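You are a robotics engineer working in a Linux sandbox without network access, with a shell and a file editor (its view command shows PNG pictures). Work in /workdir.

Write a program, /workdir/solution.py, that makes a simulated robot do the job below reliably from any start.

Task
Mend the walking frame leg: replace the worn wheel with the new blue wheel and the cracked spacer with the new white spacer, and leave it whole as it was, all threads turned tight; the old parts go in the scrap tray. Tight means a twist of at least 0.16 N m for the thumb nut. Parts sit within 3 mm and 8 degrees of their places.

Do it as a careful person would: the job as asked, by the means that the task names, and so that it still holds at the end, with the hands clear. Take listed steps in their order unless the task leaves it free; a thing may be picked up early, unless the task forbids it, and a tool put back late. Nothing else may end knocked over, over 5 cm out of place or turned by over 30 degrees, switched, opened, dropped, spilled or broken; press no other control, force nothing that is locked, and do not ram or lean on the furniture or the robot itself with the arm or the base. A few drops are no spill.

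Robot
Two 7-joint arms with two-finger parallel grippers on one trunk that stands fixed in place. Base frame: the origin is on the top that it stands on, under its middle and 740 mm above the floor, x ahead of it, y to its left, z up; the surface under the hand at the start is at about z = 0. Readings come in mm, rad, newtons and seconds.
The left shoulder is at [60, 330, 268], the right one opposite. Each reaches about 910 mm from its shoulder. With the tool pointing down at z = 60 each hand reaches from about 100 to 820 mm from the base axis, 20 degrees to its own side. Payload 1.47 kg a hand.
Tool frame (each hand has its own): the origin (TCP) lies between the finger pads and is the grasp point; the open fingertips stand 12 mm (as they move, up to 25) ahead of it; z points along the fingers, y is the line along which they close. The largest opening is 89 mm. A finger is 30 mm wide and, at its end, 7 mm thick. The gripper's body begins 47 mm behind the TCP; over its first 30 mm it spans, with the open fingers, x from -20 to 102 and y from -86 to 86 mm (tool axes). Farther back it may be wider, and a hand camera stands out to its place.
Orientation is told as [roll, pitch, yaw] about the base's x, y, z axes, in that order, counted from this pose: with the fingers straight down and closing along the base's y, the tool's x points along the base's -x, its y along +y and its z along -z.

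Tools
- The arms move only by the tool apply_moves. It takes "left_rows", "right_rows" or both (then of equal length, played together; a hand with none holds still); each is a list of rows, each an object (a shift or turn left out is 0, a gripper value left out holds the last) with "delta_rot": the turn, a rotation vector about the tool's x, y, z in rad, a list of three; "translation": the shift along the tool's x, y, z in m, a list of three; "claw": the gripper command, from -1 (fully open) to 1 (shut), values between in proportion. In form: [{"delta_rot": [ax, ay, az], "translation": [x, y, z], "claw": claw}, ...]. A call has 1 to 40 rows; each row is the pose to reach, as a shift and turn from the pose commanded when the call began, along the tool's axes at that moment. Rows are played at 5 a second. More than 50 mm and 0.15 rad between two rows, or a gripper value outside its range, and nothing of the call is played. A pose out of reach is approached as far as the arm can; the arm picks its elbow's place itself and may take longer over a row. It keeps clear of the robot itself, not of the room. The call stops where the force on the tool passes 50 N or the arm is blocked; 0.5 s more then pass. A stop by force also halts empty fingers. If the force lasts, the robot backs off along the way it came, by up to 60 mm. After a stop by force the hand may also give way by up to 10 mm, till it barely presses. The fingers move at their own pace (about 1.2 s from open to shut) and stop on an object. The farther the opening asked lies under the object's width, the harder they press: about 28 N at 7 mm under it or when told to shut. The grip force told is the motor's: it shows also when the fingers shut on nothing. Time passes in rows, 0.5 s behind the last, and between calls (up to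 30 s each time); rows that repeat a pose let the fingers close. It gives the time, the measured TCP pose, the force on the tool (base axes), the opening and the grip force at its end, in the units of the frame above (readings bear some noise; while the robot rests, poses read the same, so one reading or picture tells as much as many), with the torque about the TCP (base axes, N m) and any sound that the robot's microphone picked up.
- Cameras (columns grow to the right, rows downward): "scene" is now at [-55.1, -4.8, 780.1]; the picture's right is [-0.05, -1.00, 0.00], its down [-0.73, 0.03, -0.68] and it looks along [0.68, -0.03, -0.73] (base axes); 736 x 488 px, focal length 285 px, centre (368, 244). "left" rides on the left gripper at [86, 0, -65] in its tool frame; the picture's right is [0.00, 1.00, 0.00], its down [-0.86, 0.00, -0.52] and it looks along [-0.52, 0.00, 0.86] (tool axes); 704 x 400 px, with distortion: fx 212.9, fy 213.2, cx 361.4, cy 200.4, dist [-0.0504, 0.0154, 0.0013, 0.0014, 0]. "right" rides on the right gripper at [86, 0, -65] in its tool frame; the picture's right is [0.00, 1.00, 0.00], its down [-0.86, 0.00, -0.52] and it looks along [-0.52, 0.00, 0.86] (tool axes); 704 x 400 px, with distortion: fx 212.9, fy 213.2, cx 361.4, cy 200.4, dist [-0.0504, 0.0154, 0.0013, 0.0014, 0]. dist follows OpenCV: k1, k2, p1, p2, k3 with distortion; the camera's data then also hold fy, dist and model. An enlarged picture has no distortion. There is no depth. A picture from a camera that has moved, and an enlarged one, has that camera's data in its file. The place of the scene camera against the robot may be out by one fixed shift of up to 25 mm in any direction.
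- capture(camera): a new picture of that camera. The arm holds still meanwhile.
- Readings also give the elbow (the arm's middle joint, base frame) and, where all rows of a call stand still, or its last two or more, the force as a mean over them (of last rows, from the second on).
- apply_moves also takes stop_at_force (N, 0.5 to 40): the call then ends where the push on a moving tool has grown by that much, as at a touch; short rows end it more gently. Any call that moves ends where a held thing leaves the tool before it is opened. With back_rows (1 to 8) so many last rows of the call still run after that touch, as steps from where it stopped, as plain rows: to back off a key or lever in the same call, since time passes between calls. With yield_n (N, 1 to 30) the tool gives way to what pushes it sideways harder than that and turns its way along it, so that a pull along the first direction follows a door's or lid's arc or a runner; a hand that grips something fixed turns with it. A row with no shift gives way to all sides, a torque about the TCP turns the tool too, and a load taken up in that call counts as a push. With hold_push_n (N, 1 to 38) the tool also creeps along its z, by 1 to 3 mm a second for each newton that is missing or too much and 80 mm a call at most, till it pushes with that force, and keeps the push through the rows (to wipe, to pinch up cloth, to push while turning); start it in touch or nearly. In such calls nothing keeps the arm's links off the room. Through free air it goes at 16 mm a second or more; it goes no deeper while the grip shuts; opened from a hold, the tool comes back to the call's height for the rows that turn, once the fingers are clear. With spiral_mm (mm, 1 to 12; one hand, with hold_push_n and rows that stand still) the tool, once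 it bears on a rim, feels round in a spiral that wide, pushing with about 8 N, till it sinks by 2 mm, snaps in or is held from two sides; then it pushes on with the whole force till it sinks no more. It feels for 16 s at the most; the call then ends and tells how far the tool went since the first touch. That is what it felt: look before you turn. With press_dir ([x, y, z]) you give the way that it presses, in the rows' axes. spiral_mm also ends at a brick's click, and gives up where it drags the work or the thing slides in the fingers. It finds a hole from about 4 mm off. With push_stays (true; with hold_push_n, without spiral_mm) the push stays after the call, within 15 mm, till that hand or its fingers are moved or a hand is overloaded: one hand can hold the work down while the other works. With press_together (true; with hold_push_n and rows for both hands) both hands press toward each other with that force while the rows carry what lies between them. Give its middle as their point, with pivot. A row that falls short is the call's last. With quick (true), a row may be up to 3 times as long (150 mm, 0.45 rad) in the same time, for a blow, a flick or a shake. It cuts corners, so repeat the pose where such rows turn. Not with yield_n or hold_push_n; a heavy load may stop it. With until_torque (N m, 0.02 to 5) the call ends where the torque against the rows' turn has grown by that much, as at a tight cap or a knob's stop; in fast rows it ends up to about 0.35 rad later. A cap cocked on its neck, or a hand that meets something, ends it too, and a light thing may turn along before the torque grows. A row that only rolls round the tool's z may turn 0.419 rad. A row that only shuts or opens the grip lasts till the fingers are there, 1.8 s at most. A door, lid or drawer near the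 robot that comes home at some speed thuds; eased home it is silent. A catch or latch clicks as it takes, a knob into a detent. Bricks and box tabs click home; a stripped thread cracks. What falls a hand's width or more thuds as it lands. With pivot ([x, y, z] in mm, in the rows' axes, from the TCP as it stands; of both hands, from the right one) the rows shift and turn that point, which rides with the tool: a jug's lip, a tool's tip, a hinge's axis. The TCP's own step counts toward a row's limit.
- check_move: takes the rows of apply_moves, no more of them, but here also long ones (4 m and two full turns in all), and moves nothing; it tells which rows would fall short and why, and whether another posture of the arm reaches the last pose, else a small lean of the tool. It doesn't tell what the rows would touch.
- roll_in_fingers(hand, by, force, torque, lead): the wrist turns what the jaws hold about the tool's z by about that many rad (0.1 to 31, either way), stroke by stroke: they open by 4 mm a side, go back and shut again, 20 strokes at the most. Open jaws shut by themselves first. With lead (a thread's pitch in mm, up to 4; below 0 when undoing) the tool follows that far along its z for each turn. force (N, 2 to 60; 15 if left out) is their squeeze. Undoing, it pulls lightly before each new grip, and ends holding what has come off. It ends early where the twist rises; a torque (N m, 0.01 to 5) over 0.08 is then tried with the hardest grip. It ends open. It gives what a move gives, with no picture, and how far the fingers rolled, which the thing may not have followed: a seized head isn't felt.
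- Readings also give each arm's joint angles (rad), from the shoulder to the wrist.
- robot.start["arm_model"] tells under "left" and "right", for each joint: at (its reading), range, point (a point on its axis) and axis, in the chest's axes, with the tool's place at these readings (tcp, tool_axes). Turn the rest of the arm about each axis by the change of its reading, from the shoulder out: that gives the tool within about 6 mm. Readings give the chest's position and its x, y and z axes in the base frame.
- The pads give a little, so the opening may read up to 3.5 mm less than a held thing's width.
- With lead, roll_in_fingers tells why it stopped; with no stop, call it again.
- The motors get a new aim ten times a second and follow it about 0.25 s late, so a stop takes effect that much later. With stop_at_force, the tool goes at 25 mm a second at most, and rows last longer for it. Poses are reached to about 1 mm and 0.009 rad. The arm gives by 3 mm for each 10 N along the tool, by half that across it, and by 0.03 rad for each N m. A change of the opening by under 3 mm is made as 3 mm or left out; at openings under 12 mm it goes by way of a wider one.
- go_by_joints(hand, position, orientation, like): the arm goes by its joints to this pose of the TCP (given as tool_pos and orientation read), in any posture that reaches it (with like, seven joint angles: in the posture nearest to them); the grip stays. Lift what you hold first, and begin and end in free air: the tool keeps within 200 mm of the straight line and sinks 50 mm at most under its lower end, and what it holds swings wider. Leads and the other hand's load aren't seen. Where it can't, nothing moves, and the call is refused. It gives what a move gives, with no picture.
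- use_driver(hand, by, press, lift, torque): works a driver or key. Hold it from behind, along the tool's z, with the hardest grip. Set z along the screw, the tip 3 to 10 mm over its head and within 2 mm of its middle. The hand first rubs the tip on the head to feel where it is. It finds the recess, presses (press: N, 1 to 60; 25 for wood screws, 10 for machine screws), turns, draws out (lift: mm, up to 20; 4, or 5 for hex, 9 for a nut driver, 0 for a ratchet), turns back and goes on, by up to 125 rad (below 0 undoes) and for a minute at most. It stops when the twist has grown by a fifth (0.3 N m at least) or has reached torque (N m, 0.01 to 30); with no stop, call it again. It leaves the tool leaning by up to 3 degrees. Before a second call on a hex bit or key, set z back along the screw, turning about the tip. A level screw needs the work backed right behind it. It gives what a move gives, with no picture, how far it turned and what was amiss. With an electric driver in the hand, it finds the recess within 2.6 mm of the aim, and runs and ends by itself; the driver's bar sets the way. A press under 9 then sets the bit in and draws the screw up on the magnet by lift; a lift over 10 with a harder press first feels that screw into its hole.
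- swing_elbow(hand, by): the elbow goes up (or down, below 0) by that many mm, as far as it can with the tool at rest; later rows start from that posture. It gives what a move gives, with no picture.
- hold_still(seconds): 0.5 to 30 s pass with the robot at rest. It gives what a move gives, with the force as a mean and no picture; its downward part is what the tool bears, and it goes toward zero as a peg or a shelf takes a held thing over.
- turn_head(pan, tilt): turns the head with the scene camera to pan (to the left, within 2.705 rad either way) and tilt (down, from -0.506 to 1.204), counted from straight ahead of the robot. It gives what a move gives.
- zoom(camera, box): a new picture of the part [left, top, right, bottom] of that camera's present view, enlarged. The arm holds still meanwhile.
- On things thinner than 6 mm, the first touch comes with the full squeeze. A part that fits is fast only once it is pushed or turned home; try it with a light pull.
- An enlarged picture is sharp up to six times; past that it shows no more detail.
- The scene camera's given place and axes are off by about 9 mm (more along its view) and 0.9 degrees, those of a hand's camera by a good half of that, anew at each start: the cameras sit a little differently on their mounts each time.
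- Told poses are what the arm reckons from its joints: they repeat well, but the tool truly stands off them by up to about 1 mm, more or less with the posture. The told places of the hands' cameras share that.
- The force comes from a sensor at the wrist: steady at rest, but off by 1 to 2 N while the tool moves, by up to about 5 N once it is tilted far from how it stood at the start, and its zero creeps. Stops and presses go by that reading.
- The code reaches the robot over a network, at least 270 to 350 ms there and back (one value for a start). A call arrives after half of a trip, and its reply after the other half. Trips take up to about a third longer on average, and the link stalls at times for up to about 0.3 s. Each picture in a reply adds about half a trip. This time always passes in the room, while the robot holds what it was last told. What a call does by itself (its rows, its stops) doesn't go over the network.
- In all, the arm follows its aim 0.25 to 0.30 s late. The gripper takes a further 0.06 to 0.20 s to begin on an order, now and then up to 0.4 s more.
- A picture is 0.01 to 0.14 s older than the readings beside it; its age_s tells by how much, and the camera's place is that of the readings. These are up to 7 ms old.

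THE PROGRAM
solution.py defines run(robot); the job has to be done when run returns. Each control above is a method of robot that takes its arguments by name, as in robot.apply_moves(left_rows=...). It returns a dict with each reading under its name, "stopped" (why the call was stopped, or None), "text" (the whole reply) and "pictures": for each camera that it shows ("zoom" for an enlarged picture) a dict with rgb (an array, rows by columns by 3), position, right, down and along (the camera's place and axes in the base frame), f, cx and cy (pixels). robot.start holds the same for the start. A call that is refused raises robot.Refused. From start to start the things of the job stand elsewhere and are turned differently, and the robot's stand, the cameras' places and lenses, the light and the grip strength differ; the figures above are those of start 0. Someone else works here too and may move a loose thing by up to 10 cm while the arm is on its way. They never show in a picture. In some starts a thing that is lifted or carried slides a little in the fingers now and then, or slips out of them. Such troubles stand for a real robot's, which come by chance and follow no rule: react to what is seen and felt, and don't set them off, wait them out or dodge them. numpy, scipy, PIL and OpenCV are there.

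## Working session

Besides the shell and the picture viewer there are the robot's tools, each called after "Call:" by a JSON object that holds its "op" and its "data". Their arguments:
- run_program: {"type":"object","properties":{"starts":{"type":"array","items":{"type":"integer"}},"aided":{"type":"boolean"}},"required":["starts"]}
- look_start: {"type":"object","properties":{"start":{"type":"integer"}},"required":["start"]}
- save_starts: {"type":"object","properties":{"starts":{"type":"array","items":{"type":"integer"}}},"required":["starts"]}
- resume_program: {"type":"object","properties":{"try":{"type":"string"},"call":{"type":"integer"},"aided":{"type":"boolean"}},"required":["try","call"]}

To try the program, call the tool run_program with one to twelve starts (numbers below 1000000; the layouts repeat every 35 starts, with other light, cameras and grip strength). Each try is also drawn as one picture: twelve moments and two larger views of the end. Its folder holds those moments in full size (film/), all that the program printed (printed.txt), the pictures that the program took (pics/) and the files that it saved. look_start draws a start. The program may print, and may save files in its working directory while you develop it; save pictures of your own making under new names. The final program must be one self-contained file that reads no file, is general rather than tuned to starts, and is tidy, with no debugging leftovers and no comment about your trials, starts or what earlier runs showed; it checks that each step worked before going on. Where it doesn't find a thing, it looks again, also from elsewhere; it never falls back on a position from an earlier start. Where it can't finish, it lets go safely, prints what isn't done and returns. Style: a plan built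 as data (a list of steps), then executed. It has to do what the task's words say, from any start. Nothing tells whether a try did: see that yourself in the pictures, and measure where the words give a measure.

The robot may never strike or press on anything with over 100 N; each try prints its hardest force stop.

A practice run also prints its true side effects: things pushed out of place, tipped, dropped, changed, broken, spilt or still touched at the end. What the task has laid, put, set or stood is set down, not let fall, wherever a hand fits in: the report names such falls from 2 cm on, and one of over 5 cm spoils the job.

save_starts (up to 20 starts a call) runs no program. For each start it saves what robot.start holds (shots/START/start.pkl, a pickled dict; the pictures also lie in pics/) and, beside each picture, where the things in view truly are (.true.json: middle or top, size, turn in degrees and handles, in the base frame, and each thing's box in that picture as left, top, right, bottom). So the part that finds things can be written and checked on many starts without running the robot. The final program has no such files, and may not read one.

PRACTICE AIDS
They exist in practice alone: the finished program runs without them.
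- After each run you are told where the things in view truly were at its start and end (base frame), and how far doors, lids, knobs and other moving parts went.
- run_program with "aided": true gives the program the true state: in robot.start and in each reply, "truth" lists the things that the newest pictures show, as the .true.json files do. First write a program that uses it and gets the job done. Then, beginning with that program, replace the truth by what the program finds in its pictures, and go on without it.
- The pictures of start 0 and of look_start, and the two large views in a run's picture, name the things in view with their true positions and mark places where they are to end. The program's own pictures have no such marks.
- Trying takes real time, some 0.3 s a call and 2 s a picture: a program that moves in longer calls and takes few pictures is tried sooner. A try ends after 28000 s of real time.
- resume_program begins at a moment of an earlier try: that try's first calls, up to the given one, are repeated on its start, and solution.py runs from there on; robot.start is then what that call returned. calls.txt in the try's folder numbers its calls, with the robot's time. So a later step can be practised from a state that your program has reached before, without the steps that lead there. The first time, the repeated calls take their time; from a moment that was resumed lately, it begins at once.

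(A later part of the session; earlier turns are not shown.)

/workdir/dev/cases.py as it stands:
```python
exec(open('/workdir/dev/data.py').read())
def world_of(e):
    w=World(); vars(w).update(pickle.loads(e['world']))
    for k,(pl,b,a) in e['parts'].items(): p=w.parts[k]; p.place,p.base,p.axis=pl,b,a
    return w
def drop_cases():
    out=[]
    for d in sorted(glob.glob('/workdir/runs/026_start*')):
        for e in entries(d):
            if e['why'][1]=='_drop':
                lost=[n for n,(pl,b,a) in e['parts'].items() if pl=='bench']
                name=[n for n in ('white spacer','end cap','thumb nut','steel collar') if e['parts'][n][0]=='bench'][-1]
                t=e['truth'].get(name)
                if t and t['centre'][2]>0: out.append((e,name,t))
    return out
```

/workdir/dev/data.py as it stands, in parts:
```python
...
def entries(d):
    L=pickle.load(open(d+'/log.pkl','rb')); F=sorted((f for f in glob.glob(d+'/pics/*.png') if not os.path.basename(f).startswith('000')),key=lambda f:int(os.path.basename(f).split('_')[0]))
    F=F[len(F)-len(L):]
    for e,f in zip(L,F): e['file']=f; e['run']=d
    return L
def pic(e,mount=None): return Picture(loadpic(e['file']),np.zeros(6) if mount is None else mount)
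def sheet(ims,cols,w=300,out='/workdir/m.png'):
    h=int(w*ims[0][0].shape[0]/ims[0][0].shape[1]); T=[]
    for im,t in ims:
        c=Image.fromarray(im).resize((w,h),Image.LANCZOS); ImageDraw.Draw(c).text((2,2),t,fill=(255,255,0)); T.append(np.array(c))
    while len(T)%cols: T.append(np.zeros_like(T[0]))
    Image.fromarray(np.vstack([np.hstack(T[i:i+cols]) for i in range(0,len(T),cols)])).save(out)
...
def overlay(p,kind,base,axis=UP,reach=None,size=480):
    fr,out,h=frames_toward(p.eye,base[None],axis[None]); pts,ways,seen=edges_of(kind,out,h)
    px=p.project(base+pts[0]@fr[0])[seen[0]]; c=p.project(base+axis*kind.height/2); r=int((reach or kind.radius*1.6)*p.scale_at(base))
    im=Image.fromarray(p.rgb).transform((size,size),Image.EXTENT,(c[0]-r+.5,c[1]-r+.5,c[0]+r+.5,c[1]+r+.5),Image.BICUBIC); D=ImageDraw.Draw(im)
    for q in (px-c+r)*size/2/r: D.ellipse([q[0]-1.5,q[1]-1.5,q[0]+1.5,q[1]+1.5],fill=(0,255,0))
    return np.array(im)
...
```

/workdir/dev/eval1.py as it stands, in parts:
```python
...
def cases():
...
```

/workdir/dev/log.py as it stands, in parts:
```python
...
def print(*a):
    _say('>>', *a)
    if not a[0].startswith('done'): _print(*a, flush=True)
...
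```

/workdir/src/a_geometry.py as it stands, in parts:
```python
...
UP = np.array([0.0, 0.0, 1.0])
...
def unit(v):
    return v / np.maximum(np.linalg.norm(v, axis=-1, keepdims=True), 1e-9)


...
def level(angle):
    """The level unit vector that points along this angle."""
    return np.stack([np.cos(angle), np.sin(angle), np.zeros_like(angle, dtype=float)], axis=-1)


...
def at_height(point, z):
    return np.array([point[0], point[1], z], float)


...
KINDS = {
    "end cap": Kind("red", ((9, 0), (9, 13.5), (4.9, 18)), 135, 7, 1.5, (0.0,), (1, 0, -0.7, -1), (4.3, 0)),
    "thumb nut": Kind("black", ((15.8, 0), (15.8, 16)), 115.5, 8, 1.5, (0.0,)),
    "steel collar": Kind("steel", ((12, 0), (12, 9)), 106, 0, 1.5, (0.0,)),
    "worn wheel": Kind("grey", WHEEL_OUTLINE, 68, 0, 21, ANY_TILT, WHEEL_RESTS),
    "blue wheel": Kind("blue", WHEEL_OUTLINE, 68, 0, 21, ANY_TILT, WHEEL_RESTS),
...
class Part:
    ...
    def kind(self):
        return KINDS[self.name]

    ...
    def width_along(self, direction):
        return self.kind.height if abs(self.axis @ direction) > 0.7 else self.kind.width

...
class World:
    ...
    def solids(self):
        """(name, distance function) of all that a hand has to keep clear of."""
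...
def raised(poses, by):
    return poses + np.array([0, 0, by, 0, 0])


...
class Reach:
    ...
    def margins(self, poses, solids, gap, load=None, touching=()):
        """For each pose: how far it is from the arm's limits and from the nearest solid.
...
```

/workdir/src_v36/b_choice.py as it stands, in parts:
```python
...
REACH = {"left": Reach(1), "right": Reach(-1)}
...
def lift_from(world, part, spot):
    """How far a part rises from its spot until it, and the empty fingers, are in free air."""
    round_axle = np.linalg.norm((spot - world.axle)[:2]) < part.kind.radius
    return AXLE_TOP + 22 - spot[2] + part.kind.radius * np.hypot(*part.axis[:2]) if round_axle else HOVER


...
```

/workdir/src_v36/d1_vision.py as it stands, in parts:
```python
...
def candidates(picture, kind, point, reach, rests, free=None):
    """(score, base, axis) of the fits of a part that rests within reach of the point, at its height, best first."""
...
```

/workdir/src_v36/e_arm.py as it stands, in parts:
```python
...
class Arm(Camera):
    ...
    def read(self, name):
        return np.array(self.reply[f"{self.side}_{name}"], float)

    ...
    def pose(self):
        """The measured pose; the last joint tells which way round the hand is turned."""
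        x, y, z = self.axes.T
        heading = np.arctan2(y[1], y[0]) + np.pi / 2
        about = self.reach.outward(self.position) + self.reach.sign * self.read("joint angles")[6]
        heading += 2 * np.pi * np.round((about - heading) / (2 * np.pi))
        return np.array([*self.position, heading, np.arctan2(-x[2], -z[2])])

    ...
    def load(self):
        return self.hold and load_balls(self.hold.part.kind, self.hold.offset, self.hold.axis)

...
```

```bash
cd /workdir && sed -n '178,236p' runs/036_start23/log.txt | grep -v "135 \[\] \|117.0 \[\]" | cut -c1-215
```

```text
    #168 t556 l open_to<recover [541.7   84.7  197.5   -1.27   0.52] F [ 2.  -0.8  0.8] Mz 0.09 gap 46.4 q237 [ 0.64  0.25 -0.55] el 22
    #169 t557 l rise<rise_clear [541.6   84.6  199.5   -1.27   0.52] F [ 2.  -0.8  0.9] Mz 0.08 gap 46.4 q237 [ 0.63  0.25 -0.55] el 22
    #170 t561 l go<_dropping_go [503.2  103.7  321.3    1.23   0.07] F [ 0.8 -0.8 -0.8] Mz -0.06 gap 88.9 q237 [0.06 0.04 1.66] el 1
    #171 t563 l go<_dropping_go [496.7  107.8  340.1    1.63  -0.  ] F [ 0.  -0.1  0.2] Mz -0.05 gap 88.5 q237 [0.04 0.05 2.1 ] el 0
        find_on_axle #172 white spacer 0.14 [539.85  89.15 119.56] ('true', [590.0, 323.0, 11.0], 'tilt', 90)
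        find_part #173 white spacer [541.  85.   0.] 135 [(0.44, [663.3, 18.6, 8.0], 1), (0.44, [663.3, 18.6, 8.0], 1)] ('true', [590.0, 323.0, 11.0], 'tilt', 90)
        find_part #174 white spacer [ 654. -230.   23.] 62.5 [(0.27, [660.5, -248.0, 37.0], 0), (0.23, [667.7, -246.6, 37.0], 0)] ('true', [590.0, 323.0, 11.0], 'tilt', 90)
        find_part #175 white spacer [541.   9.  13.] 117.0 [(0.44, [658.2, 24.5, 21.0], 1), (0.38, [657.2, 23.6, 21.0], 1)] ('true', [590.0, 323.0, 11.0], 'tilt', 90)
        find_part #176 white spacer [541.  89.   0.] 135 [(0.42, [662.8, 18.1, 8.0], 1), (0.42, [662.8, 18.1, 8.0], 1)] ('true', [590.0, 323.0, 11.0], 'tilt', 90)
        find_part #177 white spacer [ 541. -151.    0.] 135 [(0.22, [566.7, -126.9, 12.0], 0), (0.2, [566.0, -115.5, 12.0], 0)] ('true', [590.0, 323.0, 11.0], 'tilt', 90)
        find_part #178 white spacer [781.  89.   0.] 135 [(0.42, [662.5, 18.2, 8.0], 1), (0.39, [663.4, 19.4, 8.0], 1)] ('true', [590.0, 323.0, 11.0], 'tilt', 90)
        find_part #179 white spacer [301.  89.   0.] 135 [(0.24, [362.4, 208.7, 12.0], 0), (0.19, [367.4, -33.9, 8.0], 1)] ('true', [590.0, 323.0, 11.0], 'tilt', 90)
        find_part #180 white spacer [ 781. -151.    0.] 135 [(0.17, [859.2, -81.0, 12.0], 0), (0.15, [855.2, -80.8, 12.0], 0)] ('true', [590.0, 323.0, 11.0], 'tilt', 90)
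        find_part #181 white spacer [ 301. -151.    0.] 135 [(0.23, [368.5, -93.7, 12.0], 0), (0.22, [366.3, -140.0, 12.0], 0)] ('true', [590.0, 323.0, 11.0], 'tilt', 90)
        find_part #182 white spacer [ 541. -391.    0.] 135 [(0.13, [673.3, -291.1, 8.0], 1), (0.1, [581.4, -272.1, 12.0], 0)] ('true', [590.0, 323.0, 11.0], 'tilt', 90)
        find_part #183 white spacer [ 781. -391.    0.] 135 [(0.19, [819.1, -522.4, 12.0], 0), (0.17, [813.0, -514.1, 12.0], 0)] ('true', [590.0, 323.0, 11.0], 'tilt', 90)
        find_part #184 white spacer [ 301. -391.    0.] 135 [(0.2, [297.9, -463.9, 12.0], 0), (0.17, [269.1, -323.8, 12.0], 0)] ('true', [590.0, 323.0, 11.0], 'tilt', 90)
    #185 t584 l go<_dropping_go [657.9   24.4   94.5   -0.47  -0.  ] F [ 0.5 -0.1  0. ] Mz -0.05 gap 88.5 q237 [0.86 0.26 0.11] el 27
        find_part #186 white spacer [658.  25.  13.] 20 [(0.37, [675.7, 8.3, 21.0], 1), (0.35, [674.6, 8.6, 21.0], 1)] ('true', [590.0, 323.0, 11.0], 'tilt', 90)
        find_part #187 white spacer [658.  25.  13.] 80 [(0.44, [675.2, 9.3, 21.0], 1), (0.35, [673.8, 8.7, 21.0], 1)] ('true', [590.0, 323.0, 11.0], 'tilt', 90)
    #188 t590 l go<_dropping_go [659.    24.5   97.6    0.83   0.  ] F [ 0.4 -0.1  0.8] Mz -0.04 gap 88.9 q237 [0.84 0.02 1.31] el 2
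        find_part #189 white spacer [658.  25.  13.] 20 [(0.23, [675.5, 24.7, 25.0], 0), (0.22, [672.8, 24.3, 21.0], 1)] ('true', [590.0, 323.0, 11.0], 'tilt', 90)
        find_part #190 white spacer [658.  25.  13.] 80 [(0.33, [672.9, 24.4, 21.0], 1), (0.33, [673.4, 25.0, 21.0], 1)] ('true', [590.0, 323.0, 11.0], 'tilt', 90)
        find_part #191 white spacer [665.  14.   0.] 20 [(0.37, [667.4, 18.0, 8.0], 1), (0.23, [669.5, 15.9, 12.0], 0)] ('true', [590.0, 323.0, 11.0], 'tilt', 90)
        find_part #192 white spacer [665.  14.   0.] 80 [(0.46, [667.5, 17.8, 8.0], 1), (0.46, [667.5, 17.8, 8.0], 1)] ('true', [590.0, 323.0, 11.0], 'tilt', 90)
        find_part #193 white spacer [667.  18.   0.] 20 [(0.35, [667.4, 17.8, 8.0], 1), (0.24, [671.9, 17.4, 12.0], 0)] ('true', [590.0, 323.0, 11.0], 'tilt', 90)
        find_part #194 white spacer [667.  18.   0.] 80 [(0.44, [667.6, 17.9, 8.0], 1), (0.44, [667.6, 17.9, 8.0], 1)] ('true', [590.0, 323.0, 11.0], 'tilt', 90)
        choose_transfer white spacer left [667.94  24.37  30.91   1.53   0.52] -> [542.05  95.75  82.91   1.34   0.52] axle cost 59
    #195 t600 l go<_dropping_go [667.4   23.5   79.2    1.53   0.52] F [-0.9  0.3 -0.7] Mz 0.02 gap 46.0 q237 [0.8  0.19 1.54] el 23
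        find_part #196 white spacer [668.  18.   0.] 20 [(0.18, [669.4, 33.0, 12.0], 0), (0.18, [664.4, 17.8, 8.0], 1)] ('true', [590.0, 323.0, 11.0], 'tilt', 90)
        find_part #197 white spacer [668.  18.   0.] 80 [(0.23, [666.2, 25.4, 8.0], 1), (0.21, [668.8, 27.0, 12.0], 0)] ('true', [590.0, 323.0, 11.0], 'tilt', 90)
    #198 t609 l go<_dropping_go [667.4   19.    81.3   -0.47   0.  ] F [0.2 0.  0.1] Mz -0.04 gap 88.9 q237 [0.93 0.25 0.1 ] el 25
        find_part #199 white spacer [668.  18.   0.] 20 [(0.48, [669.9, 11.3, 8.0], 1), (0.3, [671.7, 10.5, 12.0], 0)] ('true', [590.0, 323.0, 11.0], 'tilt', 90)
        find_part #200 white spacer [670.  11.   0.] 20 [(0.46, [669.7, 11.4, 8.0], 1), (0.44, [668.8, 11.5, 8.0], 1)] ('true', [590.0, 323.0, 11.0], 'tilt', 90)
        find_part #201 white spacer [668.  12.   0.] 20 [(0.48, [669.7, 11.4, 8.0], 1), (0.33, [667.8, 10.9, 8.0], 1)] ('true', [590.0, 323.0, 11.0], 'tilt', 90)
        find_part #202 white spacer [670.  11.   0.] 20 [(0.48, [669.7, 11.4, 8.0], 1), (0.44, [668.7, 11.6, 8.0], 1)] ('true', [590.0, 323.0, 11.0], 'tilt', 90)
        find_part #203 white spacer [667.  13.   0.] 20 [(0.46, [669.6, 11.5, 8.0], 1), (0.45, [669.2, 11.5, 8.0], 1)] ('true', [590.0, 323.0, 11.0], 'tilt', 90)
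    #204 t620 l go<_dropping_go [668.6   19.3   76.1    1.53   0.52] F [-0.7  0.2 -0.5] Mz 0.01 gap 46.4 q237 [0.81 0.18 1.54] el 22
    #205 t622 l grip<take [667.6   19.5   48.9    1.53   0.52] F [-1.1  0.5 -1. ] Mz 0.04 gap 46.4 q237 [0.86 0.19 1.51] el 24
    #206 t625 l grip<take [667.3   19.1   27.9    1.53   0.52] F [0.6 0.3 1.4] Mz 0.0 gap 46.4 q237 [0.9  0.19 1.49] el 25
    #207 t626 l settle<grip [667.3   19.1   27.9    1.53   0.52] F [-1.   0.8  3.8] Mz 0.0 gap 46.0 q237 [0.9  0.19 1.49] el 25
    #208 t628 l settle<grip [667.8   19.    27.8    1.52   0.52] F [-1.9  0.3  4.8] Mz 0.07 gap 46.8 q237 [0.9  0.19 1.49] el 25
    #209 t630 l open_to<grip [668.7   20.    29.1    1.52   0.52] F [-2.6  2.   7.2] Mz 0.0 gap 24.2 q237 [0.9  0.19 1.49] el 25
    #210 t633 l rise<take [667.7   19.7   70.8    1.52   0.51] F [-0.9  0.5 -1. ] Mz 0.02 gap 24.2 q237 [0.82 0.18 1.53] el 22
    #211 t638 l go<_dropping_go [543.4   96.9  200.5    1.34   0.53] F [-0.9  0.1 -1.1] Mz 0.02 gap 24.2 q237 [0.24 0.18 1.31] el 10
        find_held #212 white spacer 0.23 [ 8.99 -0.   28.86] was [10.35  0.   32.06] ('true', [590.0, 323.0, 11.0], 'tilt', 90)
    #213 t640 l settle<thread_on [542.2   96.1  184.4    1.34   0.52] F [-0.6  0.4 -1.1] Mz 0.01 gap 24.2 q237 [0.26 0.18 1.3 ] el 11
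    #214 t644 l feel_down<thread_on [542.3   95.9  164.     1.34   0.52] F [-1.1  0.5 -1.3] Mz 0.05 gap 24.2 q237 [0.28 0.18 1.27] el 12
    #215 t651 l feel_down<thread_on [542.2   95.5   81.4    1.34   0.52] F [-1.1  0.7 -0.9] Mz 0.05 gap 24.2 q237 [0.43 0.2  1.16] el 19
    #216 t652 l press_down<thread_on [542.2   95.5   81.4    1.33   0.52] F [-4.7  2.1  7. ] Mz 0.0 gap 24.2 q237 [0.43 0.2  1.16] el 19
    #217 t654 l open_to<let_go [542.1   95.6   81.3    1.34   0.52] F [-1.   0.7 -1.2] Mz 0.05 gap 45.6 q237 [0.43 0.2  1.16] el 19
    #218 t658 l rise<let_go [541.9   96.3  196.3    1.34   0.52] F [-0.9  0.5 -0.8] Mz 0.04 gap 45.6 q237 [0.24 0.17 1.31] el 10
        find_on_axle #219 white spacer 0.09 [539.95  89.61 148.06] ('true', [590.0, 323.0, 11.0], 'tilt', 90)
    #220 t662 l go<_dropping_go [541.3   89.4  193.2    1.93  -0.  ] F [-0.1  0.2  0.5] Mz -0.05 gap 88.9 q237 [0.26 0.09 2.42] el 5
        find_on_axle #221 white spacer 0.14 [538.78  88.91 128.88] ('true', [590.0, 323.0, 11.0], 'tilt', 90)
    #222 t665 l go<_dropping_go [539.9   88.8  193.6    0.74   0.  ] F [0.5 0.4 0.5] Mz -0.05 gap 88.9 q237 [0.26 0.21 1.24] el 13
        find_on_axle #223 white spacer 0.1 [540.46  89.54  59.31] ('true', [590.0, 323.0, 11.0], 'tilt', 90)
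    >>   the white spacer is not on the axle
    #224 t667 l open_to<recover [540.    88.9  193.7    0.74   0.  ] F [0.3 0.1 0.6] Mz -0.05 gap 88.9 q237 [0.26 0.21 1.24] el 12
```

```bash
cd /workdir && cat > dev/rooms.py <<'E'
# modelled room of each rescue grip, and its outcome
exec(open('/workdir/dev/cases.py').read())
import re,sys
for d in sorted(glob.glob('/workdir/runs/03[2356]_start*')):
    if not os.path.exists(d+'/log.txt') or d.endswith('_start9'): continue
    T=open(d+'/log.txt').read().split('\n'); L=pickle.load(open(d+'/log.pkl','rb'))
    for i,l in enumerate(T):
        m=re.match(r'\s+choose_rescue (\w+ \w+) \[(.*?)\] \[(.*?)\] (left|right) \[(.*?)\] ->',l)
        if not m: continue
        name,side=m[1],m[4]; mid,ax,pose=(np.array(m[k].split(),float) for k in (2,3,5))
        res='ok'; n=None
        for k in T[i+1:]:
            if n is None and (q:=re.match(r'\s+#(\d+)',k)): n=int(q[1])
            if '>>' in k: res=k.split('>> ')[1]; break
            if 'rise<take' in k and 'stopped' not in k: break
        if 'not as it' in res or n is None: continue
        w=world_of([e for e in L if e['n']<n][-1]); p=w.parts[name]; p.axis=unit(ax); p.base=mid-p.axis*p.kind.height/2
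        gap=p.width_along(level(pose[3]+np.pi/2))+13; lift=lift_from(w,p,p.base); per={}
        for s in w.solids():
            if s[0]==name: continue
            r=REACH[side].margins(np.array([raised(pose,lift*k) for k in (0,.5,1)]),[s],gap)[1]
            if r.min()<min(0,per.get(s[0],[0]).__getitem__(0) if s[0] in per else 0): per[s[0]]=[round(r.min()),round(r[2])]
        if per or res!='ok': print(d[14:],name.split()[1],'z%.0f'%mid[2],'r%.0f'%np.linalg.norm((mid-w.axle)[:2]),per,res[:28])
E
python3 dev/rooms.py
```

```text
032_start20 nut z8 r62 {'axle': [-1, -1]} ok
032_start24 spacer z23 r193 {'plate': [-2, 45], 'clamps': [-5, 7]}   the fingers missed the cra
032_start24 spacer z8 r242 {'tube': [-10, 3], 'tray': [-12, 21]}   the fingers met something 
032_start34 collar z4 r104 {'clamps': [-4, 16], 'leaflet': [-3, 21]} ok
032_start34 cap z9 r131 {'axle': [-4, 10]}   the fingers met something 
032_start8 spacer z8 r178 {'plate': [-2, 35], 'clamps': [-2, 8], 'tray': [-9, 22]}   the fingers met something 
032_start8 spacer z8 r178 {'plate': [-10, 35], 'clamps': [-10, 0], 'tray': [-9, 22]}   the fingers met something 
032_start8 spacer z8 r178 {'plate': [-5, 38], 'tray': [-3, 26]} ok
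035_start11 spacer z12 r108 {'plate': [-7, 37], 'clamps': [-4, 0]}   the fingers met something 
035_start11 spacer z12 r109 {'plate': [-9, 34], 'clamps': [-10, 0], 'tray': [-11, 21]}   the fingers met something 
035_start11 spacer z12 r108 {'plate': [-8, 37], 'clamps': [-5, -1]}   the fingers met something 
035_start11 spacer z7 r106 {'plate': [-11, 33], 'clamps': [-7, -5]} ok
035_start3 cap z9 r83 {}   the fingers met something 
035_start3 cap z9 r83 {'plate': [-1, 40], 'axle': [-7, -7]} ok
036_start1 spacer z8 r325 {'leaflet': [-4, -4]}   the fingers met something 
036_start1 spacer z8 r325 {'leaflet': [-9, -9]} ok
036_start19 spacer z8 r233 {'tray': [-5, 22]}   the fingers missed the cra
036_start19 spacer z8 r233 {'plate': [-1, 36], 'tray': [-6, 22]} ok
036_start19 cap z9 r128 {'leaflet': [0, 21]} ok
036_start2 collar z4 r68 {}   the fingers met something 
036_start2 collar z4 r69 {}   the fingers met something 
036_start2 collar z4 r71 {'axle': [-8, 0]}   the fingers met something 
036_start2 collar z12 r269 {'leaflet': [-7, 2]}   the fingers missed the ste
036_start27 spacer z12 r322 {'tray': [-1, 24]} ok
036_start29 spacer z12 r88 {'plate': [-12, 36], 'clamps': [-15, -3], 'tube': [-9, 16], 'leaflet': [-3, 13], 'axle': [-20, -6]}   the fingers met something 
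036_start29 spacer z12 r89 {'plate': [-12, 36], 'clamps': [-16, -5], 'tube': [-10, 16], 'leaflet': [-3, 13], 'axle': [-18, -5]}   the fingers met something 
036_start29 spacer z12 r88 {'plate': [-11, 37], 'clamps': [-18, 7], 'tube': [-13, 20], 'axle': [-18, -8]}   the fingers met something 
036_start29 spacer z12 r88 {'plate': [-12, 36], 'clamps': [-14, -3], 'tube': [-10, 16], 'leaflet': [-3, 13], 'axle': [-20, -7]}   the fingers met something 
036_start29 spacer z12 r88 {'plate': [-12, 36], 'clamps': [-15, -3], 'tube': [-9, 16], 'leaflet': [-3, 13], 'axle': [-20, -7]}   the fingers met something 
036_start29 spacer z12 r88 {'plate': [-12, 36], 'clamps': [-15, -4], 'tube': [-10, 15], 'leaflet': [-3, 14], 'axle': [-19, -6]}   the fingers met something 
036_start29 spacer z12 r88 {'plate': [-12, 36], 'clamps': [-15, -3], 'tube': [-9, 16], 'leaflet': [-3, 13], 'axle': [-20, -7]}   the arm did not get throug
036_start5 cap z9 r73 {'axle': [-6, -2]}   the end cap does not come 
036_start5 cap z10 r67 {'axle': [-8, -8], 'plate': [-7, 40], 'tube': [-7, 27]}   the arm did not get throug
036_start5 cap z10 r67 {'axle': [-7, -7], 'plate': [-6, 40], 'tube': [-7, 27]}   the arm did not get throug
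036_start5 cap z10 r67 {'axle': [-7, -7], 'plate': [-6, 40], 'tube': [-7, 27]}   the arm did not get throug
036_start5 cap z10 r67 {'axle': [-7, -7], 'plate': [-6, 40], 'tube': [-7, 27]}   the arm did not get throug
036_start5 cap z10 r67 {'axle': [-7, -7], 'plate': [-6, 40], 'tube': [-7, 27]}   the arm did not get throug
```

```bash
cd /workdir && grep -n -B3 "met something" runs/036_start2/log.txt | cut -c1-210 | head -14; grep -n -B3 "met something" runs/035_start3/log.txt | cut -c1-210;  grep -n -B3 "met something" runs/036_start1/log.txt | cut -c1-210; grep -n -B4 "missed" runs/036_start1/log.txt | cut -c1-210; grep -n ">>\|choose_" runs/036_start44/log.txt | cut -c1-150 | tail -14 | head -4; grep find_tray runs/036_start44/log.txt | cut -c1-200 | sed -n '3,5p;$p'
```

```text
242-        find_part #222 steel collar [519.  55.   0.] 20 [(0.52, [518.9, 56.9, 4.5], 1), (0.52, [518.9, 56.9, 4.5], 1)] ('true', [519.0, 55.0, 5.0], 'tilt', 0)
243-    #223 t709 l grip<take [514.9   70.4   36.8    1.86   0.26] F [ 0.  -1.  -0.1] Mz 0.01 gap 37.1 q237 [0.4 0.1 2. ] el 10
244-    #224 t712 l grip<take [515.3   70.5   27.7    1.86   0.26] F [-0.4 -0.6 -0.1] Mz 0.03 gap 37.1 q237 [0.43 0.1  1.99] el 12 stopped in row 5 (left hand): the force on the tool changed by as much as was a
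245:    >>   the fingers met something over the steel collar
--
251-        find_part #228 steel collar [519.  57.   0.] 20 [(0.46, [519.7, 58.3, 4.5], 1), (0.21, [519.9, 54.1, 4.5], 1)] ('true', [519.0, 55.0, 5.0], 'tilt', 0)
252-    #229 t722 l grip<take [522.1   78.1   32.3    1.46   0.52] F [ 0.2 -0.7 -0.6] Mz -0.02 gap 37.1 q237 [0.48 0.32 1.19] el 37
253-    #230 t724 l grip<take [522.7   76.6   28.8    1.46   0.52] F [-0.3 -0.3  1.3] Mz -0.04 gap 37.1 q237 [0.5  0.32 1.2 ] el 38 stopped in row 4 (left hand): the force on the tool changed by as much as was 
254:    >>   the fingers met something over the steel collar
--
260-        find_part #234 steel collar [520.  58.   0.] 20 [(0.57, [519.2, 56.4, 4.5], 1), (0.25, [516.9, 61.3, 12.0], 0)] ('true', [519.0, 55.0, 5.0], 'tilt', 0)
261-    #235 t734 l grip<take [517.1   64.8   40.1    1.87  -0.  ] F [0.2 0.  2.2] Mz 0.05 gap 37.1 q237 [ 0.46 -0.06  2.37] el 6
262-    #236 t735 l grip<take [516.9   64.9   39.6    1.87   0.  ] F [-0.6 -0.5  0.1] Mz -0.01 gap 37.1 q237 [ 0.47 -0.05  2.36] el 6 stopped in row 3 (left hand): the force on the tool changed by as much as wa
263:    >>   the fingers met something over the steel collar
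264-        find_part #245 end cap [593. 152.   0.] 20 [(0.57, [592.4, 152.7, 9.0], 0), (0.47, [588.2, 152.2, 9.0], 0)] ('true', [594.0, 154.0, 9.0], 'tilt', 88)
265-    #246 t899 l grip<take [611.1  154.6   45.4    0.11   0.52] F [-0.1 -0.3 -0.1] Mz -0.03 gap 30.4 q237 [1.07 0.24 0.4 ] el 20
266-    #247 t902 l grip<take [611.7  154.5   29.6    0.1    0.52] F [-0.7  0.6  1.1] Mz -0.02 gap 30.4 q237 [1.1  0.24 0.39] el 20 stopped in row 7 (left hand): the force on the tool changed by as much as was 
267:    >>   the fingers met something over the end cap
149-        find_part #137 cracked spacer [ 361. -275.    0.] 20 [(0.65, [361.8, -274.6, 8.0], 1), (0.65, [361.8, -274.6, 8.0], 1)] ('true', [360.0, -275.0, 8.0], 'tilt', 0)
150-    #138 t508 r grip<take [ 361.9  -294.3    42.9    -1.62    0.52] F [0.1 0.  0.3] Mz 0.02 gap 36.8 q237 [-0.07 -0.59  0.75] el 12
151-    #139 t510 r grip<take [ 361.2  -293.7    29.4    -1.62    0.52] F [-0.3  0.2  1.9] Mz 0.02 gap 36.5 q237 [-0.01 -0.58  0.67] el 0 stopped in row 7 (right hand): the force on the tool changed by as much 
152:    >>   the fingers met something over the cracked spacer
191-    #178 t609 l grip<take [746.2  107.4   50.1    1.89   0.52] F [-0.1  0.2  0.3] Mz 0.01 gap 45.4 q237 [ 0.92 -0.02  1.64] el 2
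192-    #179 t612 l grip<take [746.5  108.6   31.7    1.88   0.52] F [-0.3  0.4  0.3] Mz 0.03 gap 45.4 q237 [ 0.96 -0.01  1.62] el 1
193-    #180 t613 l settle<grip [746.3  108.4   30.4    1.89   0.52] F [-0.4  0.4  0.3] Mz 0.02 gap 45.4 q237 [ 0.96 -0.01  1.63] el 1
194-    #181 t615 l open_to<grip [746.3  108.5   30.5    1.89   0.52] F [-0.5  0.5  0.4] Mz 0.02 gap 0.0 q237 [ 0.96 -0.01  1.63] el 1
195:    >>   the fingers missed the white spacer
236:        choose_transfer end cap left [466.52  13.79  26.8   -1.66   0.  ] -> [590.71  89.41 161.8   -1.63   0.  ] axle cost 21
260:    >> done: press the end cap on
261:    >> done: leave the worn wheel in the scrap tray
262:    >> done: leave the cracked spacer in the scrap tray
        find_tray (array([ 760.93, -147.08,    0.  ]), np.float64(94.53803619658582)) {'name': 'scrap tray', 'top': [759.0, -141.0, 4.0], 'size': [224.0, 154.0], 'yaw': 94.0}
        find_tray (array([ 759.73, -146.97,    0.  ]), np.float64(93.46374033071554)) {'name': 'scrap tray', 'top': [759.0, -141.0, 4.0], 'size': [224.0, 154.0], 'yaw': 94.0}
        find_tray (array([752.37,   9.8 ,   0.  ]), np.float64(100.62571276985082)) {'name': 'scrap tray', 'centre': [752.0, 15.0, 13.0], 'size': [230.0, 160.0, 26.0], 'yaw': 100.0, 'tilt': 0, 'foot_t
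        find_tray (array([752.68,   9.77,   0.  ]), np.float64(100.62571276985082)) {'name': 'scrap tray', 'centre': [752.0, 15.0, 13.0], 'size': [230.0, 160.0, 26.0], 'yaw': 100.0, 'tilt': 0, 'foot_t
```

```bash
cd /workdir && cat > /tmp/a7.py <<'E'
import sys; sys.path.insert(0,'dev')
from cases import *
R={}
names=('white spacer','steel collar','thumb nut')
for d in sorted(glob.glob('runs/03[256]_start*')):
    try: L=entries(d)
    except Exception: continue
    cnt={}
    for e in L:
        if e['why'][1]!='watch' or 'mount' not in e or e.get('part') not in names: continue
        for n in names:
            t=e['truth'].get(n)
            if not t or t['centre'][2]>17 or e['parts'][e['part']][1] is None: continue
            c=np.array(t['centre'],float)
            if np.linalg.norm((c-e['parts'][e['part']][1])[:2])>20: continue
            key=(n,t['tilt']>45,n==e['part']); cnt[key]=cnt.get(key,0)+1
            if cnt[key]>(1 if n==e['part'] and t['tilt']<45 else 6): continue
            p=pic(e,e['mount'])
            sc=[max([f[0] for f in candidates(p,KINDS[k],at_height(c,0),8,KINDS[k].rests)],default=0) for k in names]
            R.setdefault(key[:2],[]).append(sc)
for k,v in R.items():
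    v=np.array(v); i=names.index(k[0]); own=v[:,i]; oth=np.delete(v,i,1).max(1); ok=own>0.37
    print(k,len(v),'own',np.percentile(own,[10,50]),'own-other (own>.37) min,5%,50%',np.percentile((own-oth)[ok],[0,5,50]),'other>.37:',(oth>.37).sum(),'then own-other',np.sort((own-oth)[oth>.37])[:5])
E
time python3 /tmp/a7.py
```

```text
('thumb nut', False) 34 own [0.54 0.6 ] own-other (own>.37) min,5%,50% [0.23 0.28 0.37] other>.37: 0 then own-other []
('steel collar', False) 40 own [0.5  0.56] own-other (own>.37) min,5%,50% [0.05 0.08 0.19] other>.37: 16 then own-other [0.05 0.07 0.08 0.09 0.12]
('white spacer', False) 31 own [0.51 0.56] own-other (own>.37) min,5%,50% [0.16 0.17 0.24] other>.37: 2 then own-other [0.18 0.2 ]
('thumb nut', True) 8 own [0.54 0.59] own-other (own>.37) min,5%,50% [0.29 0.29 0.34] other>.37: 0 then own-other []
('steel collar', True) 8 own [0.3  0.36] own-other (own>.37) min,5%,50% [0.05 0.06 0.18] other>.37: 1 then own-other [0.05]
('white spacer', True) 6 own [0.51 0.57] own-other (own>.37) min,5%,50% [0.05 0.06 0.12] other>.37: 5 then own-other [0.05 0.09 0.11 0.13 0.21]
real	1m32.545s
user	1m20.299s
sys	0m12.062s
```

```bash
cd /workdir && cat > /tmp/a8.py <<'E'
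import sys; sys.path.insert(0,'dev')
from cases import *
ims=[]
for d in sorted(glob.glob('runs/0[23]*_start*')):
    if d<'runs/028': continue
    try: L=entries(d)
    except Exception: continue
    k=0
    for e in L:
        t=e['truth'].get('steel collar')
        if e['why'][1]=='watch' and 'mount' in e and t and t.get('tilt',0) in range(20,160) and t['centre'][2]<17 and e.get('part')=='steel collar' and e['parts']['steel collar'][1] is not None:
            c=np.array(t['centre'],float)
            if np.linalg.norm((c-e['parts']['steel collar'][1])[:2])>20: continue
            k+=1
            if k>8 or k%2==0: continue
            p=pic(e,e['mount']); F=candidates(p,KINDS['steel collar'],at_height(c,0),8,(0,))
            b,a=(F[0][1],F[0][2]) if F else (c,UP)
            ims.append((overlay(p,KINDS['steel collar'],b,a,reach=40,size=300),f"{d[5:]} {e['n']} tilt{t['tilt']} {F[0][0] if F else 0:.2f}"))
print(len(ims)); sheet(ims[:12],4,300)
E
python3 /tmp/a8.py
```

```text
4
```

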